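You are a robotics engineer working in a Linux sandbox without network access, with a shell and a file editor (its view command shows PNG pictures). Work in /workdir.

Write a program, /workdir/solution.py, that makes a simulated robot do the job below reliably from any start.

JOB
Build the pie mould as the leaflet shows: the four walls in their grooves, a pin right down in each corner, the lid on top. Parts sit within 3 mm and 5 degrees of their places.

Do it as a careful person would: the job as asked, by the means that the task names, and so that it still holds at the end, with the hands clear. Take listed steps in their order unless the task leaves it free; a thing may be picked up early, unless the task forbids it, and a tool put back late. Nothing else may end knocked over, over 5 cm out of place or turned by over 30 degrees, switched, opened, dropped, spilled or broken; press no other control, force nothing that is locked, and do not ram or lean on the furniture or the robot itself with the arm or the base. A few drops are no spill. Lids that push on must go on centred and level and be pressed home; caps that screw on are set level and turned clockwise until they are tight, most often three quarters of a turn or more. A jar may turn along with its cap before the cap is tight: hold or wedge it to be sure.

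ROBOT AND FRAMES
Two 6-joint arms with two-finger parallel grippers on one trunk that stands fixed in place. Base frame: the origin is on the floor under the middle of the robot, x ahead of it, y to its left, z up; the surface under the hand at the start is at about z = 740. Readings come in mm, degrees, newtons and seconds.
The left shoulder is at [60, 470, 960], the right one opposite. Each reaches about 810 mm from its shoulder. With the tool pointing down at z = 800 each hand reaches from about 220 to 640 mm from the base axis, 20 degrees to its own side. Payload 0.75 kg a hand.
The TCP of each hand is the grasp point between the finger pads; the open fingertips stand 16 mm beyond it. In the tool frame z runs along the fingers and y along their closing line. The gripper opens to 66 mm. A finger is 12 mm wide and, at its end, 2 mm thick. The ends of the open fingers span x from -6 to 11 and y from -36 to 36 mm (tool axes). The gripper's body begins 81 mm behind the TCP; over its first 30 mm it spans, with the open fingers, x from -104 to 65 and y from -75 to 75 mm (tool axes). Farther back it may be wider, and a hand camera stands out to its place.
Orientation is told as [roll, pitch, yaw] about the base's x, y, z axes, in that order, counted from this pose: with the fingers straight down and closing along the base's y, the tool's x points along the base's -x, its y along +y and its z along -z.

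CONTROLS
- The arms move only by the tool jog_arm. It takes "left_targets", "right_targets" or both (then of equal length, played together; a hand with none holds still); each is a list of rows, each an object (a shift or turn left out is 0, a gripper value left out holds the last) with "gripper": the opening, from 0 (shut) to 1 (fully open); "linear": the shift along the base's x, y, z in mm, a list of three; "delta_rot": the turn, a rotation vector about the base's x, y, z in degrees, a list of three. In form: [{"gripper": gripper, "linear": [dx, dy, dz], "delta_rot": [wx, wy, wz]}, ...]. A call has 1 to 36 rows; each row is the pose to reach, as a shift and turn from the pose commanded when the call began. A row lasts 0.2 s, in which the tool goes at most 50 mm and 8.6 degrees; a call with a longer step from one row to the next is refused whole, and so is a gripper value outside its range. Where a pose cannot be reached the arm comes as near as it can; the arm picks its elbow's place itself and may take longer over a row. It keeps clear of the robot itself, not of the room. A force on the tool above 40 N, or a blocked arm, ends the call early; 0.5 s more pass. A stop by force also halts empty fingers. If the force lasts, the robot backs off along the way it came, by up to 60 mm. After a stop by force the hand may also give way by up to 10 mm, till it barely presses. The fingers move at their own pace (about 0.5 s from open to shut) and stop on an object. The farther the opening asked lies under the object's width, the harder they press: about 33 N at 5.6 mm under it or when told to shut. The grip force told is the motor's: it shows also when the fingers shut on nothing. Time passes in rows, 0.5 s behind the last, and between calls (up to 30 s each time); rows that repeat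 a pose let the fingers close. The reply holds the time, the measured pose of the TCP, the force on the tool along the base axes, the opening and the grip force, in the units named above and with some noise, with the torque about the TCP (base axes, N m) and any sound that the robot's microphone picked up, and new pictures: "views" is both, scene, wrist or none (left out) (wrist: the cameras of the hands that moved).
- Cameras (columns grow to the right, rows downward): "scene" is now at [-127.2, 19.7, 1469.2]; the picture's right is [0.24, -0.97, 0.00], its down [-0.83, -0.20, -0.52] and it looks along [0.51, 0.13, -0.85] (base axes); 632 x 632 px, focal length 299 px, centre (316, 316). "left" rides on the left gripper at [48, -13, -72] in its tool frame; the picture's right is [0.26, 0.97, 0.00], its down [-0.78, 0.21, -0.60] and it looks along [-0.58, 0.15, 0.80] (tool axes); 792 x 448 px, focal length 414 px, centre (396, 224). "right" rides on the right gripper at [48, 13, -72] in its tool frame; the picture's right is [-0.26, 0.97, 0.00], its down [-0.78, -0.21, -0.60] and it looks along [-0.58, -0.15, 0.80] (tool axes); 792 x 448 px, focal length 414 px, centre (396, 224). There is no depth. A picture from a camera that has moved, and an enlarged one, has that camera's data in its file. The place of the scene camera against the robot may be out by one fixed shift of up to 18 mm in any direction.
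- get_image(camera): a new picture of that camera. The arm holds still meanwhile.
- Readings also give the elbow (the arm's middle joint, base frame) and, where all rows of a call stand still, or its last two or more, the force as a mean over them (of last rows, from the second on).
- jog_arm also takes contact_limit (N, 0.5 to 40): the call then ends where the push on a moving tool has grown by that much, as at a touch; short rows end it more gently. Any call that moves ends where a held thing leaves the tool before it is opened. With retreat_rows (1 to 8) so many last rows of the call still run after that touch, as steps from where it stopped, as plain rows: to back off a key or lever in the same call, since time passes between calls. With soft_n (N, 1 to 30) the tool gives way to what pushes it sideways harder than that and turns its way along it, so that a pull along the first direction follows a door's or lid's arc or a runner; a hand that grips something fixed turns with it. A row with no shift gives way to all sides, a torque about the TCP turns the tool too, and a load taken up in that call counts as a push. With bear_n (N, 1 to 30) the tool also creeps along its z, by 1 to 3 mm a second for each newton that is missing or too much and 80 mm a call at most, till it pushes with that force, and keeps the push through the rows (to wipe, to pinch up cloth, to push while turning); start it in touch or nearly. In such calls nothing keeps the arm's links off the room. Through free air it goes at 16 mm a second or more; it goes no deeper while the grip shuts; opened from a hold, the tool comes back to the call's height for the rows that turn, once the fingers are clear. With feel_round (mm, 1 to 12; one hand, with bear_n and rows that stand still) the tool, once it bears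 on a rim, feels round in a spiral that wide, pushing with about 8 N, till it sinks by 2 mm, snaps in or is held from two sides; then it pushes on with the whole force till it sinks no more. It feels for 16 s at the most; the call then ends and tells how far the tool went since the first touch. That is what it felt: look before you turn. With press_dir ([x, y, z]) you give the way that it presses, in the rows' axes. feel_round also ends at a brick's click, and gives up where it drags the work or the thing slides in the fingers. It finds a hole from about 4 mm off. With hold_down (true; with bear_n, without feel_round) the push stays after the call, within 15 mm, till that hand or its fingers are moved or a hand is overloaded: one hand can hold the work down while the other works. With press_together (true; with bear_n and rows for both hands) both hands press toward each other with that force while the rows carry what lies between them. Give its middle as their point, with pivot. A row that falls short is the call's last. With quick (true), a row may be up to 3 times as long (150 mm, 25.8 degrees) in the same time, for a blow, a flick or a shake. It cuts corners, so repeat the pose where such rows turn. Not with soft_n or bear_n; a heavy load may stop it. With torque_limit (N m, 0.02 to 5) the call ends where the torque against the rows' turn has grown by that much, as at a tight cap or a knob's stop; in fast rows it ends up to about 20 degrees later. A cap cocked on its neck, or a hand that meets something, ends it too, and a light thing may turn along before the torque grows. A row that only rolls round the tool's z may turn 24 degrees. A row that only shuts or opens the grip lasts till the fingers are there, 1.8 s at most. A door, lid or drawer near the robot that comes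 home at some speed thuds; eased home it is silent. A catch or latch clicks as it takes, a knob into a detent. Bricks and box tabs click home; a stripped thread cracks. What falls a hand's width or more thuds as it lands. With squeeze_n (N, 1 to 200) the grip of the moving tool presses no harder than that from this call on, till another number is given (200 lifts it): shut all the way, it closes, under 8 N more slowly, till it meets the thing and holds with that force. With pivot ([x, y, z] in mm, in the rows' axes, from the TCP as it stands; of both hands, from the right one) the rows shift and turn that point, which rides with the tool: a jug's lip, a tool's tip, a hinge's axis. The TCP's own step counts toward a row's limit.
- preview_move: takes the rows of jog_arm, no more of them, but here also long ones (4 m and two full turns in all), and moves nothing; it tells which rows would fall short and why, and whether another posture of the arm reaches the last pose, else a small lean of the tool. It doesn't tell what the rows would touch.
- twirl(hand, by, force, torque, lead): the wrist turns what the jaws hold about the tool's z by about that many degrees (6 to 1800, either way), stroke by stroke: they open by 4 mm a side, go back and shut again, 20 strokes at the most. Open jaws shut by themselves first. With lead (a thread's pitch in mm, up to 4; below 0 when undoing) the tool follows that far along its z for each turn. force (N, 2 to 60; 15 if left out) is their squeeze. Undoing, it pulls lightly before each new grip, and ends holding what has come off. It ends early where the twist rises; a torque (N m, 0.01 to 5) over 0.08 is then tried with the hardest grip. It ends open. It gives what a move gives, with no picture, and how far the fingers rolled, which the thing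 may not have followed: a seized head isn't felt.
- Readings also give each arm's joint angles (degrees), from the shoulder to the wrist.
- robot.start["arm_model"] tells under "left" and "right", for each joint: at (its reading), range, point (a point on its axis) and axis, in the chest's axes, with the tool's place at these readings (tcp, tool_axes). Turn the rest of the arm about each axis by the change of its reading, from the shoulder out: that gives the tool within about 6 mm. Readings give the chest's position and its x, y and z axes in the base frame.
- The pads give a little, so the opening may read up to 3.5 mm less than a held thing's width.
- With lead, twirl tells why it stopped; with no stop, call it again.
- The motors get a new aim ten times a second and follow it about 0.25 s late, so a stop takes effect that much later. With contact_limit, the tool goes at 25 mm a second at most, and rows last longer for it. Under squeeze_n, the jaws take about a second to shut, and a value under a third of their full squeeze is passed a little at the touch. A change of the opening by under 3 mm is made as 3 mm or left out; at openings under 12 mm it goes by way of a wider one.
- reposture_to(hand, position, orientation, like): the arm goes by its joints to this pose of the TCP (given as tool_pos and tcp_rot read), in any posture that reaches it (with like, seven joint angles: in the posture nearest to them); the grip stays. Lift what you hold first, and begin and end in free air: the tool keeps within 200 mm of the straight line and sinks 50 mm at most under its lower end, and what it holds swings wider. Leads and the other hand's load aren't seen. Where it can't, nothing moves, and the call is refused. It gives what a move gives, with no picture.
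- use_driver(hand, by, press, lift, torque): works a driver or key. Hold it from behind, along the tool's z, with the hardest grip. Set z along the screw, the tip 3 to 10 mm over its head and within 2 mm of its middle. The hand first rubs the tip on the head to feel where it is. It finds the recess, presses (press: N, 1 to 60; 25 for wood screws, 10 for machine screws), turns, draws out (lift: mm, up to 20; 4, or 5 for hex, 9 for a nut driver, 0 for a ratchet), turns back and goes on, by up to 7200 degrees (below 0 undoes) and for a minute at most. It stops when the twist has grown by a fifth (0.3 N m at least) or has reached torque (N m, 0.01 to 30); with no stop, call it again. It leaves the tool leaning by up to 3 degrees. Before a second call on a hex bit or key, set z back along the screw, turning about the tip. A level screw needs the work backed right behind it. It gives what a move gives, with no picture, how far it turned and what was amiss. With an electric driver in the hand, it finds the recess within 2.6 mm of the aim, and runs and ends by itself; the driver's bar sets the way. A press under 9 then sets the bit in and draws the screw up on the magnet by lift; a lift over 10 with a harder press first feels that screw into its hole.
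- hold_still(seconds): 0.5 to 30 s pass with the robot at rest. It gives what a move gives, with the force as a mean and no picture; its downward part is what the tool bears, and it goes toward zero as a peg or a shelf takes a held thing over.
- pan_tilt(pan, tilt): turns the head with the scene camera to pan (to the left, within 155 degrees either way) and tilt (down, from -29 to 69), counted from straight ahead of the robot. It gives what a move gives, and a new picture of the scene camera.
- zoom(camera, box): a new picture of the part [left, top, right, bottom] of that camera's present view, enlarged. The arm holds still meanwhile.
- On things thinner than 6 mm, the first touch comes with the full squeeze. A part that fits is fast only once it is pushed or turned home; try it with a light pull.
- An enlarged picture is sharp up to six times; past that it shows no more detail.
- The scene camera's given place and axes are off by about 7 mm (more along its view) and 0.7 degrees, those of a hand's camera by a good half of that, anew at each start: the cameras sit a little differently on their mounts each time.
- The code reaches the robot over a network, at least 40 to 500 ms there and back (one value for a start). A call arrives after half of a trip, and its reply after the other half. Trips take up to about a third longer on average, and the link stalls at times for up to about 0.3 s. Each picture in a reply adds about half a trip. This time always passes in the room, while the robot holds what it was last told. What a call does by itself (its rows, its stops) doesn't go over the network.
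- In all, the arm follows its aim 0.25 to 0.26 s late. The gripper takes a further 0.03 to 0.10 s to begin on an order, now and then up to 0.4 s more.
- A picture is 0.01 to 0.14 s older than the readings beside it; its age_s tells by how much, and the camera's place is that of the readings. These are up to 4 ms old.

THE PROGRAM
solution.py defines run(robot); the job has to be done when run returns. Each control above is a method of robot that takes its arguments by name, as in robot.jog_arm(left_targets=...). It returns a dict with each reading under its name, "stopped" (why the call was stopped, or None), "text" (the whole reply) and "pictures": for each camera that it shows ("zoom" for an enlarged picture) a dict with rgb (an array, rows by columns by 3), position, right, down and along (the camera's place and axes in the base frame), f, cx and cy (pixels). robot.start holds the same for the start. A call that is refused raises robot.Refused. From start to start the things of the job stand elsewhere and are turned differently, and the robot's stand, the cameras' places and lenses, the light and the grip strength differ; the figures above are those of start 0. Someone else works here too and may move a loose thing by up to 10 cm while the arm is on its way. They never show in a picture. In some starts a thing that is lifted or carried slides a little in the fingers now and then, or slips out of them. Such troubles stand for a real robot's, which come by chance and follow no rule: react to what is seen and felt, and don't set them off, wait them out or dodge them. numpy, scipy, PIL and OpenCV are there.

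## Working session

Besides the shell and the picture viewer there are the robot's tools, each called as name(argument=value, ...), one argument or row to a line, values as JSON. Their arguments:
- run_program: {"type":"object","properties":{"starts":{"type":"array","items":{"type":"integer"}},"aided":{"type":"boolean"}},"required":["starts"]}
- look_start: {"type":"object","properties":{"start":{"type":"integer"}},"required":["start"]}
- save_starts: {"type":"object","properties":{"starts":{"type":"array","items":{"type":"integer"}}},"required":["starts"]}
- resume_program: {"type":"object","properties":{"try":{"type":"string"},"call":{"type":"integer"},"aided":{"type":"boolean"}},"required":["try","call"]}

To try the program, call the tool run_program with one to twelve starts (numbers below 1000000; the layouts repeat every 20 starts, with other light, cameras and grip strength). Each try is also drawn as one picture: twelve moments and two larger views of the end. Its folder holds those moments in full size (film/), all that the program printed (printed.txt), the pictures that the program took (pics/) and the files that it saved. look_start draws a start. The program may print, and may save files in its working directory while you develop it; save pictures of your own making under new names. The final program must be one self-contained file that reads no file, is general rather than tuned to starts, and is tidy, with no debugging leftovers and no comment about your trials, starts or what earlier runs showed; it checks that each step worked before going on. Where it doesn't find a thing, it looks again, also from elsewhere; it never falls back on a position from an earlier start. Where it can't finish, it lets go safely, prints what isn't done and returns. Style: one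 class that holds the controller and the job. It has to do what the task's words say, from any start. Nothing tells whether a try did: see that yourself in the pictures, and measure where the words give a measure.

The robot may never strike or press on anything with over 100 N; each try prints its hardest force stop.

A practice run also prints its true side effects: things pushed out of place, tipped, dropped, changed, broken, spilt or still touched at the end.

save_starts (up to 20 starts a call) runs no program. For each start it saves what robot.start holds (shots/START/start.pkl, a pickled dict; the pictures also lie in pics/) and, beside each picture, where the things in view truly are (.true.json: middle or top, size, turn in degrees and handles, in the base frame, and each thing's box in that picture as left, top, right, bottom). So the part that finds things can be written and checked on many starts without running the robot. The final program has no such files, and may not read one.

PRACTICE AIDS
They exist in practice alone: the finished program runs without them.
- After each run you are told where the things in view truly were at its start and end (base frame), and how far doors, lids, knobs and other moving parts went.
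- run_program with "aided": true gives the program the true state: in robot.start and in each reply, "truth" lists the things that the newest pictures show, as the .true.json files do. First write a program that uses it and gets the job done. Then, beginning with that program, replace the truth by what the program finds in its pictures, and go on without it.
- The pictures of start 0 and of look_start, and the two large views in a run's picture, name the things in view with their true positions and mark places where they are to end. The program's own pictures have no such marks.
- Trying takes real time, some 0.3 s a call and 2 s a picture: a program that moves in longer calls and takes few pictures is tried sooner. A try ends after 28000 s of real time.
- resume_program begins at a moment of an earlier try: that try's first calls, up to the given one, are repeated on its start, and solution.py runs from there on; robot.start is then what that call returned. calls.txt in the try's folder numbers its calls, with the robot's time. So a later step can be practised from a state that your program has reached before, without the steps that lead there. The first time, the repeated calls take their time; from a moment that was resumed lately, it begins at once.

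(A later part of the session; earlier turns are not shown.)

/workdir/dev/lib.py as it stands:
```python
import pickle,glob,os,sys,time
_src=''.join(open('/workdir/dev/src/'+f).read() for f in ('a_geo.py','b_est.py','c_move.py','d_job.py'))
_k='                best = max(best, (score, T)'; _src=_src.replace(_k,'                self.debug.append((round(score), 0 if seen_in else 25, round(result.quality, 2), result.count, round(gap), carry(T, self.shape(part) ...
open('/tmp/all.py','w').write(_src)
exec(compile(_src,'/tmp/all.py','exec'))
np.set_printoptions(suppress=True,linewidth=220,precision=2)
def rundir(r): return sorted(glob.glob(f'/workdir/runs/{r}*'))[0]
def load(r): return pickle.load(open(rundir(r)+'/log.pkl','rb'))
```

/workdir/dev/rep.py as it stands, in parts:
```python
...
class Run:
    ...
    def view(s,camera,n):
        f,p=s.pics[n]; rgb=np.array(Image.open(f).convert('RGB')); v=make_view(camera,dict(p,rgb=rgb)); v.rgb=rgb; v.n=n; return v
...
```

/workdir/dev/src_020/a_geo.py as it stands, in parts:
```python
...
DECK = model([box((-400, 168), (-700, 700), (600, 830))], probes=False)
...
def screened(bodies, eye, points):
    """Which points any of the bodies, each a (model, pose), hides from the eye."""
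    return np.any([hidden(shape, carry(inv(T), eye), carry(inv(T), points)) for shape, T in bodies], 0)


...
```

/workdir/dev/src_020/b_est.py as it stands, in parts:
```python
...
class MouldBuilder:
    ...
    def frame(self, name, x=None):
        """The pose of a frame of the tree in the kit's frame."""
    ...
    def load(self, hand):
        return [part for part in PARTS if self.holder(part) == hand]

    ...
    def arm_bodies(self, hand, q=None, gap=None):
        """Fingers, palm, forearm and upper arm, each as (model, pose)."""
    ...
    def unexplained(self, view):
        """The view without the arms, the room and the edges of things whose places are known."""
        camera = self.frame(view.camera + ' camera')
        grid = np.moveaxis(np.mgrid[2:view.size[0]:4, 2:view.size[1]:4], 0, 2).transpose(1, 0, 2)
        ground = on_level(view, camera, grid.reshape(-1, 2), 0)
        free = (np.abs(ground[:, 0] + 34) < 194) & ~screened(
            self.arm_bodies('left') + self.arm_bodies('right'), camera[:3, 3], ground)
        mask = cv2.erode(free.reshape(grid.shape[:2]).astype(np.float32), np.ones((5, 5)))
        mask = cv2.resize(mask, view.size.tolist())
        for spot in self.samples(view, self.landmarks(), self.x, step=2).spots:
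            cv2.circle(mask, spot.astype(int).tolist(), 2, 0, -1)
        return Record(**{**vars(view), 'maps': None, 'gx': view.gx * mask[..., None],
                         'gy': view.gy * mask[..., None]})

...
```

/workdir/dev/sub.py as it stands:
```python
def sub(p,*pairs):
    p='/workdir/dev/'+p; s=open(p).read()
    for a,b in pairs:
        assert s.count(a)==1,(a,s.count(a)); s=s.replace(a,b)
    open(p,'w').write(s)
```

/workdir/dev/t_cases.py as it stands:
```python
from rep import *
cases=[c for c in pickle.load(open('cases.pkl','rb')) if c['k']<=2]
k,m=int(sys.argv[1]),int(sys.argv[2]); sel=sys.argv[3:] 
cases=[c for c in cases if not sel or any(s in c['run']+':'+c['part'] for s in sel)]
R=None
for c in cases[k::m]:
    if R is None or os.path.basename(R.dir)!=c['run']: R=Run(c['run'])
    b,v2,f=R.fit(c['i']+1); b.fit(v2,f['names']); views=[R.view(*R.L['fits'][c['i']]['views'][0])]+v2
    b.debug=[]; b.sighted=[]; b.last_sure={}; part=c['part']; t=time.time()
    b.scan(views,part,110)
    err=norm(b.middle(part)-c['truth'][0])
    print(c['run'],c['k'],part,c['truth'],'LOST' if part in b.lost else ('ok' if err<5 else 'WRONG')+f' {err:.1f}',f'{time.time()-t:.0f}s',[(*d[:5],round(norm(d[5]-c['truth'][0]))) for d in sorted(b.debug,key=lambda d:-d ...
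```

```bash
cd /workdir/dev; export OMP_NUM_THREADS=1; python3 - <<'E'
from sub import sub
sub('src/b_est.py',("""        free = (np.abs(ground[:, 0] + 34) < 194) & ~screened(
            self.arm_bodies('left') + self.arm_bodies('right'), camera[:3, 3], ground)
""","""        robot = [(DECK, self.frame('stand')), *self.arm_bodies('left'), *self.arm_bodies('right')]
        free = (np.abs(ground[:, 0] + 90) < 250) & ~screened(robot, camera[:3, 3], ground)
"""),('"""The view without the arms, the room and','"""The view without the robot, the room and'))
E
cp cases.pkl cases_016.pkl; python3 mkcases.py 016 018 019 020 2>&1 | cut -c1-170 | grep -E "^(019|020)" | awk '$4<=1 || $5<=1 || $6<=1' | head -70
```

```text
019_start80 60 left short wall 1 last [-15.53 231.7  135.62] true (array([ 64., 249.,   5.]), 90)
019_start81 91 right short wall 1 last [-101.29   12.69  186.19] true (array([-75., -81.,  25.]), 90)
019_start81 200 near left pin 1 last [-111.07  -62.03  111.48] true (array([-90., -64.,   6.]), 83)
019_start82 22 far long wall 1 last [35.68 24.12 80.56] true (array([81., 23., 10.]), 99)
019_start83 41 near long wall 1 last [-69.55 117.72 131.93] true (array([-74., 123.,  36.]), 0)
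019_start83 86 right short wall 1 last [ 13.14  77.58 165.39] true (array([10., 75., 80.]), 85)
019_start83 92 far long wall 1 last [44.12 -0.08 39.45] true (array([44.,  0., 40.]), 6)
019_start83 163 near right pin 1 last [ -81.1  -221.95  111.09] true (array([ -85., -106.,   12.]), 98)
019_start84 22 far long wall 1 last [-90.5  221.84 131.  ] true (array([-91., 222.,  36.]), 0)
019_start84 228 far right pin 1 last [-107.89 -214.7   115.27] true (array([-136., -226.,   22.]), 57)
019_start84 235 lid 1 last [ -70.29 -235.11   20.06] true (array([  16., -231.,   21.]), 0)
019_start86 82 right short wall 1 last [ 21.42 -12.96 156.99] true (array([ -1., -29.,  18.]), 87)
019_start86 142 far left pin 1 last [-15.14  -7.19 137.99] true (array([ 14., -49.,  16.]), 83)
019_start86 167 left short wall 1 last [-0.62 89.89 40.2 ] true (array([ -2., -25.,  13.]), 78)
019_start86 221 far long wall 1 last [19.64 -2.58 33.36] true (array([-136.,   79.,    5.]), 90)
019_start86 238 base 1 last [-0.03 -0.15  7.  ] true (array([1., 0., 7.]), 0)
019_start87 82 right short wall 1 last [ 16.19 -11.92 172.7 ] true (array([ -3., -22.,  13.]), 78)
019_start89 91 right short wall 1 last [-116.38  -82.39  224.91] true (array([-83., -84.,   6.]), 83)
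019_start89 164 near right pin 1 last [ -79.19 -219.11  117.8 ] true (array([  -4., -109.,    6.]), 89)
019_start89 197 far long wall 1 last [40.14 -0.48 39.91] true (array([46.,  6., 40.]), 0)
019_start90 22 far long wall 1 last [ 15.48  86.41 118.33] true (array([-9., 90., 15.]), 90)
019_start90 154 near right pin 1 last [ -62.96 -165.94  133.98] true (array([ -81., -128.,   15.]), 103)
019_start91 60 left short wall 1 last [-15.85 236.07 133.43] true (array([-20., 238.,  36.]), 9)
019_start91 155 near right pin 1 last [-147.84 -282.45  104.79] true (array([-111., -446.,   -7.]), 86)
019_start91 232 lid 1 last [ -70.25 -235.14   20.06] true (array([  11., -243.,   21.]), 0)
019_start95 95 right short wall 1 last [-11.04 -85.39 136.68] true (array([-26., -64.,  48.]), 40)
019_start98 40 near long wall 1 last [-165.58  203.3   168.55] true (array([-165.,  182.,   36.]), 0)
019_start98 113 far left pin 1 last [-128.57 -140.5   125.86] true (array([-155., -122.,    5.]), 86)
020_start100 180 far right pin 1 last [ 40.35 -91.83 127.53] true (array([ 41., -91.,  52.]), 1)
020_start101 27 base 1 last [-27.79 -51.64   7.  ] true (array([0., 0., 7.]), 0)
020_start101 35 far long wall 1 last [-135.9    92.28  177.02] true (array([-29., -13.,  16.]), 92)
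020_start101 231 far right pin 1 last [ -33.4  -155.69  129.94] true (array([  10., -188.,    5.]), 86)
020_start102 27 base 1 last [-38.24 -31.13   7.  ] true (array([0., 0., 7.]), 0)
020_start102 68 left short wall 1 last [ -4.69 214.87 125.62] true (array([ 38., 228.,   5.]), 90)
020_start102 194 near right pin 1 last [-167.01 -307.32   69.32] true (array([-164., -306.,   40.]), 3)
020_start103 41 near long wall 1 last [-65.97 102.19 133.93] true (array([-66., 103.,  36.]), 0)
020_start103 191 lid 1 last [ -54.16 -214.85  143.63] true (array([ -53., -214.,   21.]), 0)
020_start104 27 base 1 last [-13.22  45.06   7.  ] true (array([0., 0., 7.]), 0)
020_start104 72 left short wall 1 last [ 1.32 90.63 59.6 ] true (array([ 0., 90., 40.]), 0)
020_start104 79 right short wall 1 last [-45.1  173.71  64.46] true (array([-42., 187.,  36.]), 6)
020_start104 181 far right pin 1 last [ 40.58 -92.63 118.38] true (array([ 41., -90.,  52.]), 0)
020_start106 22 far long wall 1 last [-35.29 135.89 151.18] true (array([-66., 117.,  32.]), 140)
020_start106 167 near left pin 1 last [-87.99   5.29 135.7 ] true (array([-152.,   24.,    5.]), 86)
020_start107 44 near long wall 1 last [-116.41  183.63  132.7 ] true (array([-117.,  183.,   36.]), 0)
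020_start107 159 near left pin 1 last [-84.36 105.51 144.24] true (array([-126.,  108.,    5.]), 86)
020_start108 44 near long wall 1 last [-127.84  183.64  142.02] true (array([-155.,  194.,   14.]), 87)
020_start108 174 far left pin 1 last [ 27.34  90.81 139.54] true (array([131., 140.,   5.]), 106)
020_start109 22 far long wall 1 last [ -5.13 119.61 123.61] true (array([-26., 131.,  41.]), 34)
020_start109 36 base 1 last [-35.75  47.72   7.  ] true (array([0., 0., 7.]), 0)
020_start109 41 left short wall 1 last [-44.96 295.28  36.37] true (array([-45., 295.,  36.]), 0)
020_start109 44 right short wall 1 last [-44.85 173.16  36.24] true (array([-48., 173.,  36.]), 6)
020_start109 70 near long wall 1 last [-140.32  279.54   38.47] true (array([-140.,  279.,   36.]), 0)
020_start110 22 far long wall 1 last [-96.02 243.1  144.26] true (array([-121.,  241.,   14.]), 110)
020_start112 27 base 1 last [ -6.24 -35.09   7.  ] true (array([0., 0., 7.]), 0)
020_start112 36 far long wall 1 last [-32.8   94.56 144.87] true (array([-22.,  60.,  17.]), 90)
020_start112 122 near long wall 1 last [-97.4   80.46  82.26] true (array([-128.,   47.,    6.]), 96)
020_start112 234 near right pin 1 last [ -69.57 -172.93  118.29] true (array([-105., -137.,   16.]), 105)
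020_start117 27 base 1 last [-9.49 47.77  7.  ] true (array([0., 0., 7.]), 0)
020_start117 49 near long wall 1 last [-160.6   228.07   86.76] true (array([-231.,  226.,   -7.]), 112)
```

```bash
cd /workdir/dev; export OMP_NUM_THREADS=1; (timeout 550 python3 t_cases.py 0 2 020_ > /tmp/c0.txt 2>&1 &  timeout 550 python3 t_cases.py 1 2 020_ > /tmp/c1.txt 2>&1; wait); cat /tmp/c0.txt /tmp/c1.txt | sort | cut -c1-130
```

```text
020_start100 1 far right pin (array([ 41., -91.,  52.]), 1) ok 0.8 9s [(28, 25, (1.55), 51, -5, 1)]
020_start101 1 base (array([0., 0., 7.]), 0) LOST 10s []
020_start101 1 far long wall (array([-29., -13.,  16.]), 92) ok 0.9 10s [(181, 0, (1.42), 434, 1, 1), (180, 0, (1.41), 434, 1, 1),
020_start101 1 far right pin (array([  10., -188.,    5.]), 86) ok 3.7 7s [(37, 0, (1.44), 85, -4, 4), (30, 0, (1.44), 68, -4, 7),
020_start101 2 base (array([0., 0., 7.]), 0) LOST 8s []
020_start102 1 base (array([0., 0., 7.]), 0) ok 0.3 11s [(1159, 25, (1.66), 1748, 0, 0), (1110, 0, (1.64), 1748, 0, 0), (1110, 0, 
020_start102 1 left short wall (array([ 38., 228.,   5.]), 90) ok 2.0 8s [(142, 0, (1.51), 277, 1, 2), (138, 0, (1.5), 277, 1, 2),
020_start102 1 near right pin (array([-164., -306.,   40.]), 3) ok 0.6 8s [(28, 25, (1.46), 61, -11, 1), (0, 0, (1.37), 59, -11, 1
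020_start103 1 lid (array([ -53., -214.,   21.]), 0) ok 1.2 8s [(393, 0, (1.92), 425, 0, 1), (393, 0, (1.92), 425, 0, 1), (393, 0,
020_start103 1 near long wall (array([-66., 103.,  36.]), 0) ok 1.0 12s [(268, 0, (1.64), 418, 1, 1), (258, 0, (1.62), 416, 1, 1),
020_start104 1 base (array([0., 0., 7.]), 0) ok 1.4 12s [(899, 25, (1.61), 1469, 0, 1), (873, 0, (1.58), 1497, 0, 1), (866, 0, (1.
020_start104 1 far right pin (array([ 41., -90.,  52.]), 0) ok 1.3 8s [(29, 25, (1.59), 49, -5, 1), (1, 0, (1.24), 34, -3, 66)]
020_start104 1 left short wall (array([ 0., 90., 40.]), 0) ok 1.8 10s [(104, 25, (1.42), 246, 0, 2), (49, 0, (1.18), 278, 1, 9)]
020_start104 1 right short wall (array([-42., 187.,  36.]), 6) ok 0.4 9s [(160, 0, (1.53), 304, 0, 0), (159, 0, (1.53), 302, 0, 0)
020_start106 1 far long wall (array([-66., 117.,  32.]), 140) LOST 11s []
020_start106 1 near left pin (array([-152.,   24.,    5.]), 86) ok 0.5 7s [(72, 0, (1.68), 106, 1, 1), (68, 0, (1.63), 107, 1, 1),
020_start106 2 far long wall (array([-66., 117.,  32.]), 140) LOST 9s []
020_start107 1 near left pin (array([-126.,  108.,    5.]), 86) ok 0.5 7s [(49, 0, (1.46), 106, 1, 0), (48, 0, (1.45), 105, 1, 1),
020_start107 1 near long wall (array([-117.,  183.,   36.]), 0) ok 1.1 10s [(230, 0, (1.56), 408, 1, 1), (131, 0, (1.37), 353, -4,
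020_start108 1 far left pin (array([131., 140.,   5.]), 106) LOST 7s []
020_start108 1 near long wall (array([-155.,  194.,   14.]), 87) ok 1.6 11s [(185, 0, (1.38), 483, -1, 1), (184, 0, (1.38), 481, 0
020_start108 2 far left pin (array([131., 140.,   5.]), 106) LOST 6s []
020_start108 2 near long wall (array([-155.,  194.,   14.]), 87) ok 1.7 12s [(217, 25, (1.43), 503, 0, 2), (182, 0, (1.36), 503, 1
020_start109 1 base (array([0., 0., 7.]), 0) ok 0.7 11s [(603, 25, (1.44), 1363, 0, 1), (465, 0, (1.35), 1340, 0, 1), (432, 0, (1.
020_start109 1 far long wall (array([-26., 131.,  41.]), 34) LOST 12s []
020_start109 1 left short wall (array([-45., 295.,  36.]), 0) ok 0.5 10s [(147, 25, (1.5), 294, 1, 0), (145, 25, (1.49), 294, 1, 0
020_start109 1 near long wall (array([-140.,  279.,   36.]), 0) ok 0.8 11s [(309, 0, (1.66), 469, 1, 1), (304, 25, (1.65), 469, 1,
020_start109 1 right short wall (array([-48., 173.,  36.]), 6) LOST 10s []
020_start109 2 base (array([ 1., -1.,  7.]), 0) ok 1.8 12s [(818, 25, (1.45), 1804, 0, 2), (817, 25, (1.45), 1805, 0, 2), (817, 25
020_start109 2 far long wall (array([-26., 131.,  41.]), 34) LOST 10s [(0, 0, (1.16), 180, -27, 141), (0, 0, (1.4), 186, -41, 150)
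020_start109 2 right short wall (array([-48., 173.,  36.]), 6) ok 1.7 9s [(47, 25, (1.2), 232, 0, 1), (46, 25, (1.2), 234, 0, 1), 
020_start110 1 far long wall (array([-121.,  241.,   14.]), 110) ok 0.8 11s [(202, 0, (1.52), 386, 0, 1), (197, 0, (1.53), 374, 0,
020_start112 1 base (array([0., 0., 7.]), 0) LOST 10s []
020_start112 1 far long wall (array([-22.,  60.,  17.]), 90) ok 3.2 12s [(152, 0, (1.48), 319, 3, 3), (150, 0, (1.47), 318, 3, 2),
020_start112 1 near long wall (array([-128.,   47.,    6.]), 96) ok 0.6 10s [(241, 0, (1.49), 492, 0, 1), (238, 0, (1.48), 492, 0,
020_start112 1 near right pin (array([-105., -137.,   16.]), 105) ok 0.7 7s [(62, 0, (1.58), 107, 0, 1), (60, 0, (1.57), 105, 0, 1
020_start112 2 base (array([0., 0., 7.]), 0) ok 4.9 11s [(290, 0, (1.22), 1301, 0, 5), (258, 0, (1.19), 1329, 0, 4), (254, 0, (1.2
020_start112 2 far long wall (array([40., -1., 40.]), 0) ok 0.8 11s [(212, 25, (1.53), 404, -1, 1), (195, 25, (1.51), 385, -1, 1),
020_start117 1 base (array([0., 0., 7.]), 0) ok 0.9 10s [(1113, 25, (1.67), 1665, 0, 1), (1072, 0, (1.64), 1665, 0, 1), (1070, 0, 
020_start117 1 near long wall (array([-231.,  226.,   -7.]), 112) LOST 12s [(0, 0, (1.53), 464, -9, 3), (0, 0, (1.53), 455, -9, 3)
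020_start117 2 near long wall (array([-231.,  226.,   -7.]), 112) LOST 9s [(0, 0, (1.6), 398, -11, 0), (0, 0, (1.48), 386, -15, 1)
```

```bash
cd /workdir/dev; export OMP_NUM_THREADS=1; python3 - <<'E'
from rep import *
cases=[c for c in pickle.load(open('cases.pkl','rb')) if c['run']=='020_start117' and c['part']=='near long wall']
R=Run('020_start117'); ims=[]
for c in cases[:2]:
    f=R.L['fits'][c['i']]; v1=R.view(*f['views'][0]); v2=R.view(*R.L['fits'][c['i']+1]['views'][0])
    ims.append(np.hstack([cv2.resize(v1.rgb,(448,448)),v2.rgb]))
Image.fromarray(np.vstack(ims)).save('/tmp/a.png')
E
```

```text
(no output)
```

View /tmp/a.png

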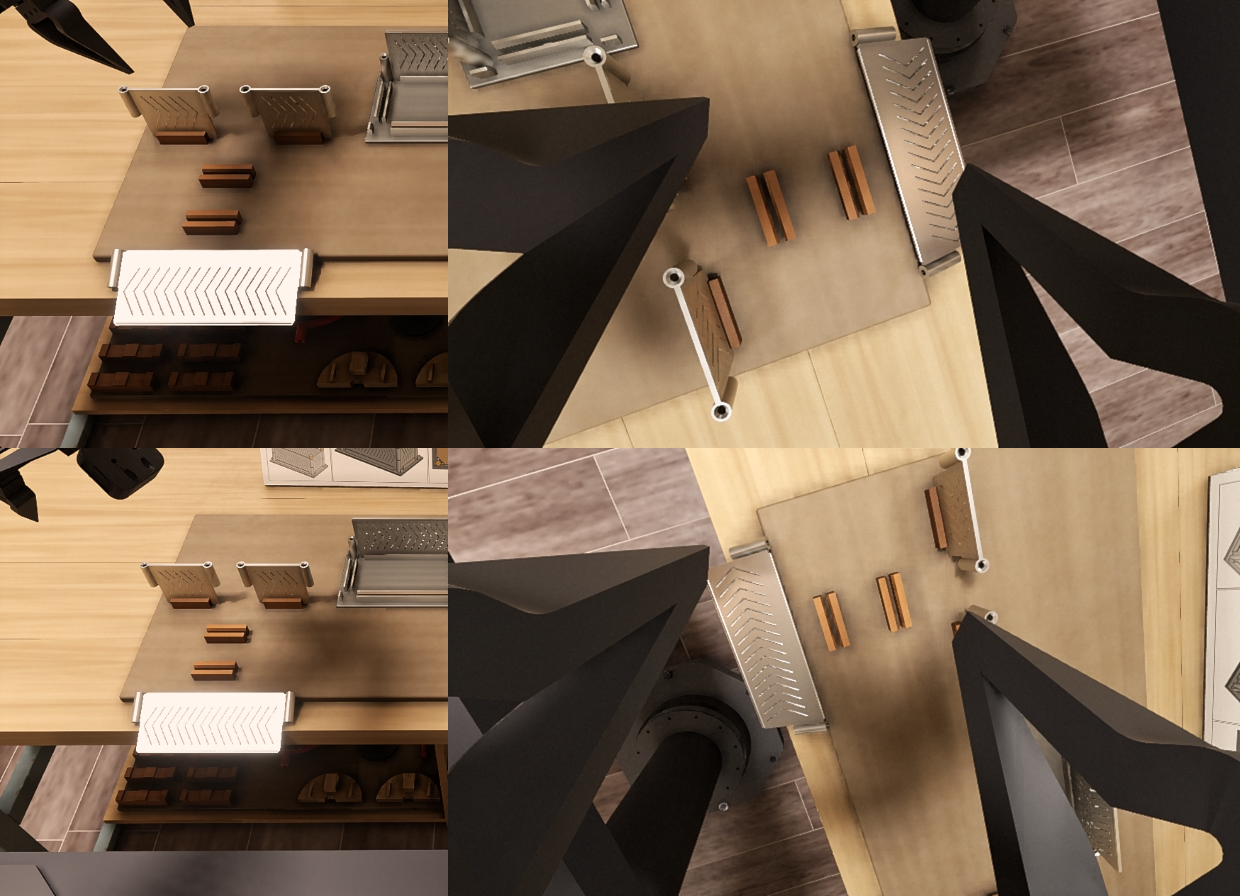

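```bash
cd /workdir/dev; export OMP_NUM_THREADS=1; cp src_020/b_est.py src/b_est.py; awk 'length>100 {c[FILENAME]++} END {for (f in c) print f, c[f]}' src/[a-d]*.py; awk 'length>104 {print FILENAME":"FNR": "length}' src/[a-d]*.py | tr '\n' ' '; echo; for r in 018 019 020; do for d in ../runs/${r}_*; do echo $(basename $d) $(grep -E "fit#.* lid 1 OK" $d/trace.txt | tail -1 | sed 's/.*s at/at/' | cut -c1-150); done; done
```

```text
src/a_geo.py 4
src/c_move.py 6
src/b_est.py 20
src/d_job.py 23
src/a_geo.py:357: 105 src/a_geo.py:431: 109 src/b_est.py:63: 105 src/b_est.py:254: 105 src/b_est.py:286: 106 src/b_est.py:337: 105 src/b_est.py:500: 106 src/b_est.py:507: 105 src/c_move.py:138: 109 src/c_move.py:186: 106 src/d_job.py:36: 110 src/d_job.py:60: 107 src/d_job.py:90: 110 src/d_job.py:116: 107 src/d_job.py:150: 105 src/d_job.py:263: 109 src/d_job.py:283: 108 src/d_job.py:332: 105 src/d_job.py:357: 106 src/d_job.py:425: 106 src/d_job.py:445: 110 
018_start3 at [ 1.3 -0.1 68.6] turn [0. 0.5 0.2] sd [0.1 0.1 0.1] | err [-0.6 0.9 -0.4] tilt 0.5/0 yaw -90.0
018_start37 at [-0.4 -0.2 68.6] turn [-0.1 0.4 0.2] sd [0.1 0.1 0.1] | err [-0.2 -0.2 -0.4] tilt 0.4/0 yaw -90.0
018_start6 at [ 1. -1. 68.3] turn [-0.1 0.4 0.6] sd [0.1 0.1 0.1] | err [ 0.2 0. -0.7] tilt 0.4/0 yaw -90.0
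018_start61 at [ 0.4 0.7 68.7] turn [ 0. 0.3 -0.1] sd [0.1 0.1 0.1] | err [-0.5 0.7 -0.3] tilt 0.3/0 yaw -90.0
018_start62 at [-0.2 -0.3 68.6] turn [-0. 0.3 0. ] sd [0.1 0.1 0.1] | err [-0. -0.3 -0.4] tilt 0.3/0 yaw -90.0
018_start64 at [-0.6 0.3 68.8] turn [-0. 0.3 -0.2] sd [0.1 0.1 0.1] | err [-0.5 0.3 -0.2] tilt 0.3/0 yaw -90.0
018_start65
018_start68 at [-0.4 -1.1 68.6] turn [0. 0.2 0.2] sd [0.1 0.1 0.1] | err [-0.3 -0.1 -0.4] tilt 0.2/0 yaw -90.0
018_start69 at [-0.3 -0.5 68.2] turn [-0.1 0.5 -0.4] sd [0.1 0.1 0.1] | err [ 0.8 0.6 -0.8] tilt 0.5/0 yaw -90.0
018_start70 at [-1. -0.9 68.8] turn [0.1 0.3 0. ] sd [0.1 0.1 0.1] | err [ 0.2 0.1 -0.2] tilt 0.4/0 yaw -90.0
018_start72 at [ 0.5 0.5 68.6] turn [0. 0.2 0.1] sd [0.1 0.1 0.1] | err [-0.5 0.5 -0.4] tilt 0.2/0 yaw -90.0
018_start76 at [-0.7 0.7 68.5] turn [ -0.5 -0.1 -179.8] sd [0.1 0.1 0.1] | err [-0.5 -0.2 -0.5] tilt 0.3/0 yaw 90.0
019_start80 at [-0.9 -0.4 68.3] turn [-0.1 0.2 -0.3] sd [0.1 0.1 0.1] | err [ 0.2 0.6 -0.7] tilt 0.3/0 yaw -90.0
019_start81 at [-1.1 -0.3 68.8] turn [ 0. 0.3 -0.2] sd [0.1 0.1 0.1] | err [-0. 0.7 -0.2] tilt 0.3/0 yaw -90.0
019_start82
019_start83 at [-1. 0.2 68.7] turn [-0. 0.3 -0. ] sd [0.1 0.1 0.1] | err [ 0.1 1.2 -0.3] tilt 0.3/0 yaw -90.0
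019_start84 at [-0.6 0.6 68.4] turn [ -0. 0. -180.] sd [0.1 0.1 0.1] | err [-0.6 -0.4 -0.6] tilt 0.0/0 yaw -90.0
019_start86
019_start87
019_start89
019_start90 at [ 0.1 -0.4 68.8] turn [0. 0.2 0. ] sd [0.1 0.1 0.1] | err [ 0.2 0.6 -0.2] tilt 0.2/0 yaw -90.0
019_start91 at [ 0.4 0.2 68.5] turn [ -0.1 -0. 180. ] sd [0.1 0.1 0.1] | err [-0.6 0.2 -0.5] tilt 0.1/0 yaw -90.0
019_start95
019_start98 at [-0.8 -1. 68.1] turn [-0.3 0.5 -0.5] sd [0.1 0.1 0.1] | err [ 0.4 0.2 -0.9] tilt 0.6/0 yaw -90.0
020_start100 at [-0.4 -1.7 68.5] turn [-0.1 0.2 -0.2] sd [0.1 0.1 0.1] | err [-0.3 0.3 -0.5] tilt 0.3/0 yaw -90.0
020_start101 at [-0. 0.3 68.7] turn [ 0. 0.3 -0. ] sd [0.1 0.1 0.1] | err [ 0.1 0.3 -0.3] tilt 0.3/0 yaw -90.0
020_start102 at [-0.8 0. 68.8] turn [-0.1 0.3 0. ] sd [0.1 0.1 0.1] | err [-0.7 0. -0.2] tilt 0.3/0 yaw -90.0
020_start103 at [ 1. -1.1 68.5] turn [ 0.2 0.4 179.7] sd [0.1 0.1 0.1] | err [ 0. 1. -0.5] tilt 0.3/0 yaw -90.0
020_start104 at [-1. -2. 69.5] turn [ 0.2 0.1 -0. ] sd [0.1 0.1 0.1] | err [-1. -0.1 0.5] tilt 0.2/0 yaw -90.0
020_start106 at [ 0.6 -1. 68.4] turn [-0.1 0.3 0.1] sd [0.1 0.1 0.1] | err [-0.3 0.1 -0.6] tilt 0.3/0 yaw -90.0
020_start107 at [-0.4 -0.4 68.5] turn [-0.1 0.3 0. ] sd [0.1 0.1 0.1] | err [-0.3 0.6 -0.5] tilt 0.3/0 yaw -90.0
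020_start108 at [ 0.1 0.5 68.6] turn [ 0. 0.2 -0.2] sd [0.1 0.1 0.1] | err [ 0.1 0.5 -0.4] tilt 0.2/0 yaw -90.0
020_start109
020_start110 at [ 0.2 0.7 68.6] turn [ 0. 0.3 -0.2] sd [0.1 0.1 0.1] | err [ 0.3 0.7 -0.4] tilt 0.3/0 yaw -90.0
020_start112 at [ 1.2 3.2 69. ] turn [ 0. -0. -1.6] sd [0.1 0.1 0.1] | err [0.2 2.2 0. ] tilt 0.0/0 yaw -92.0
020_start117
```

```bash
cd /workdir/dev; awk 'length>100 {print FILENAME":"FNR": "$0}' src/[a-d]*.py | sed 's/src\///'
```

```text
a_geo.py:101:     c, s, cp, sp = np.cos(heading), np.sin(heading), np.cos(shoulder + elbow), np.sin(shoulder + elbow)
a_geo.py:329:     return np.any([hidden(shape, carry(inv(T), eye), carry(inv(T), points)) for shape, T in bodies], 0)
a_geo.py:357:     gx, gy = [2 * cv2.resize(g, size.tolist(), interpolation=cv2.INTER_AREA) for g in (view.gx, view.gy)]
a_geo.py:431:             half = cv2.resize(power / (power + 0.5), (view.size // 2).tolist(), interpolation=cv2.INTER_AREA)
b_est.py:46:                              (y / (6.4 + half / 4.2)) ** 2 + (z - heights[0]) / 3 + (tilt / 35) ** 2,
b_est.py:58:             yield grasp_at((0, side * (half + 3), knuckle), axes, 36, 6 + (slant / 30) ** 2, depth=3)
b_est.py:63:         for depth, tilt in [(6, tilt) for tilt in range(0, 66, 5)] + [(3, t) for t in range(40, 101, 5)]:
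b_est.py:64:             yield grasp_at((0, 0, 74), tool_axes(heading, tilt, roll), 13, 6 - depth + (tilt / 45) ** 2
b_est.py:79:     return list(wall_grasps(kind) if kind in WALLS else pin_grasps() if kind == 'pin' else lid_grasps())
b_est.py:136:             spreads[part] = (0.3, 0.3, 0, 0, 0, 0.1) if part == 'base' else (1, 1, 0.2, 0.7, 0.7, 0.7)
b_est.py:185:         """Lets a part ride with the kit, base or a hand; the spread is about its foot or the grip."""
b_est.py:211:             T[:3, :3] = Rotation.from_euler('xyz', reply[hand + '_tcp_rot'], degrees=True).as_matrix()
b_est.py:221:         return (self.frame(hand + ' base') @ links(hand, q + self.x[self.block[hand + ' joints']])[-1]
b_est.py:254:                 return make_view(camera, self.robot.zoom(camera=camera, box=corners)['pictures']['zoom'])
b_est.py:286:             M, own = new @ self.frame(name, x) @ inv(self.frame(name, sample.x)) @ old, sample.owners == i
b_est.py:318:         trial = np.array([self.moved(sample, self.x + draw)[0] - sample.spots for draw in draws[:20]])
b_est.py:337:                     x = self.posterior(x, self.slopes(sample, x), offsets, np.full(len(offsets), 0.1))[0]
b_est.py:414:         """Locates anew those parts that should show well and do not; failing that, they are lost."""
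b_est.py:452:             return merit / np.sqrt(seen.sum()) * (brass_head(view, inv(camera) @ T) if pin else 1), T
b_est.py:472:                                        -carry(turn, shape.corners)[:, 2].min())) @ turn, radius + 10)
b_est.py:481:         kind, last, masked = PARTS[part].kind, self.frame(part), [self.unexplained(v) for v in views]
b_est.py:500:                 gap = 0 if kind == 'base' else min(clearance(MODELS[kind], T, *thing) for thing in things)
b_est.py:507:                     score *= max(brass_head(v, inv(self.frame(v.camera + ' camera')) @ T) for v in views)
b_est.py:528:                     and self.fit([self.take('scene', (-40, 0, 0), 1.2)], ['kit', *PARTS], need=1.2)):
c_move.py:34:                 raise RuntimeError(f'the {hand} arm fell short: {reply["stopped"] or "out of reach"}')
c_move.py:59:         self.send(hand, [self.q[hand] - sag(hand, self.q[hand]) + self.lead[hand].mean(0)] * rows, gap)
c_move.py:130:             """Set detours from either end first, then two trees of random steps that grow together."""
c_move.py:131:             outs, homes = [[tuple((self.solve(hand, raised(T, up) @ pose((0, 0, -back))) if up or back
c_move.py:138:             trees = [[(end, q) for q in stops if leg(end, q, 10)] for end, stops in zip(ends, (outs, homes))]
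c_move.py:186:                     options.append((strain(self.q[hand]) / 3 - gain + norm(self.q[hand] - here) / 200, T))
d_job.py:36:                 last = seat @ pose(pad - (2 * toward, 0, 0), (0, toward * (lean + 7), 0)) @ pose(-pad) @ grasp
d_job.py:60:             families[holder] = [grasp_at((0, 0, 0), spin(2, turn) @ T @ pose(PAD), width, 0, family=holder)
d_job.py:90:             ends = [(grasp.cost + min(finish(hand, grasp.family)[0], onward[hand] if grasp.spare else np.inf),
d_job.py:101:         """The best two legs from one of the starts to one of the ends, if there are cheap enough."""
d_job.py:113:                     totals = costs + (a + self.effort(giver, stations @ first.T) / 2).astype(np.float32)
d_job.py:116:                               for i, k in enumerate(totals.argmin(1)) if apart[i] and totals[i, k] < limit]
d_job.py:136:         """Poses (fee, pose) at which a part can change hands: the lid on the board, others aloft."""
d_job.py:150:                 for ahead in (230, 300, 370, 430) for aside in (-60, 0, 60) for turn in range(0, 360, 30)
d_job.py:177:             foot = carry(raised(self.seat(part), RISE[PARTS[part].kind]), corners[corners[:, 2] < 20])
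d_job.py:248:                 self.travel(first.hand, first.station @ inv(self.frame(part)) @ self.frame(first.hand))
d_job.py:263:         load, things = carry(inv(self.frame(hand)), self.middle(part)), self.obstacles(hand, other_arm=False)
d_job.py:268:                 T = self.tool_at(hand, self.q[hand] + share * (self.solve(hand, last) - self.q[hand]))
d_job.py:280:         things, rise, out = self.obstacles(hand, part, other_arm=False), RISE[kind], self.outward(part)
d_job.py:283:             [way for turn in TURNS[kind] for way in self.seatings(hand, part, grasp, seat @ spin(2, turn))],
d_job.py:284:             lambda goal, _: self.crowding(hand, raised(goal, 3) @ grasp, self.gap[hand] + 12, things))
d_job.py:324:         """Lifts the loosened fingers off; first one of them stands a wall up that leans that way."""
d_job.py:332:         seat = min((self.seat(part) @ spin(2, turn) for turn in TURNS[kind]), key=lambda T: norm(T - at))
d_job.py:357:             [(self.effort(hand, T, raised(T, -30)) + norm(T - self.frame(hand)) / 200, T) for T in tools],
d_job.py:404:                 ground = target + 60 * np.array(list(itertools.product((-1, 0, 1), (-1, 0, 1), (0,))))
d_job.py:419:                 return self.review([other for other in self.known(part) if not self.fast(other)], views)
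d_job.py:425:         """How far a part's point at that height is from its place, sideways and up; its tilt and skew."""
d_job.py:445:         return any(self.seated(pin) and part.split()[0] in pin.split() and (part == pin or self.grooved(part))
d_job.py:449:         """A lost part, or one in hand, or else the next in the leaflet; like parts may swap turns."""
```

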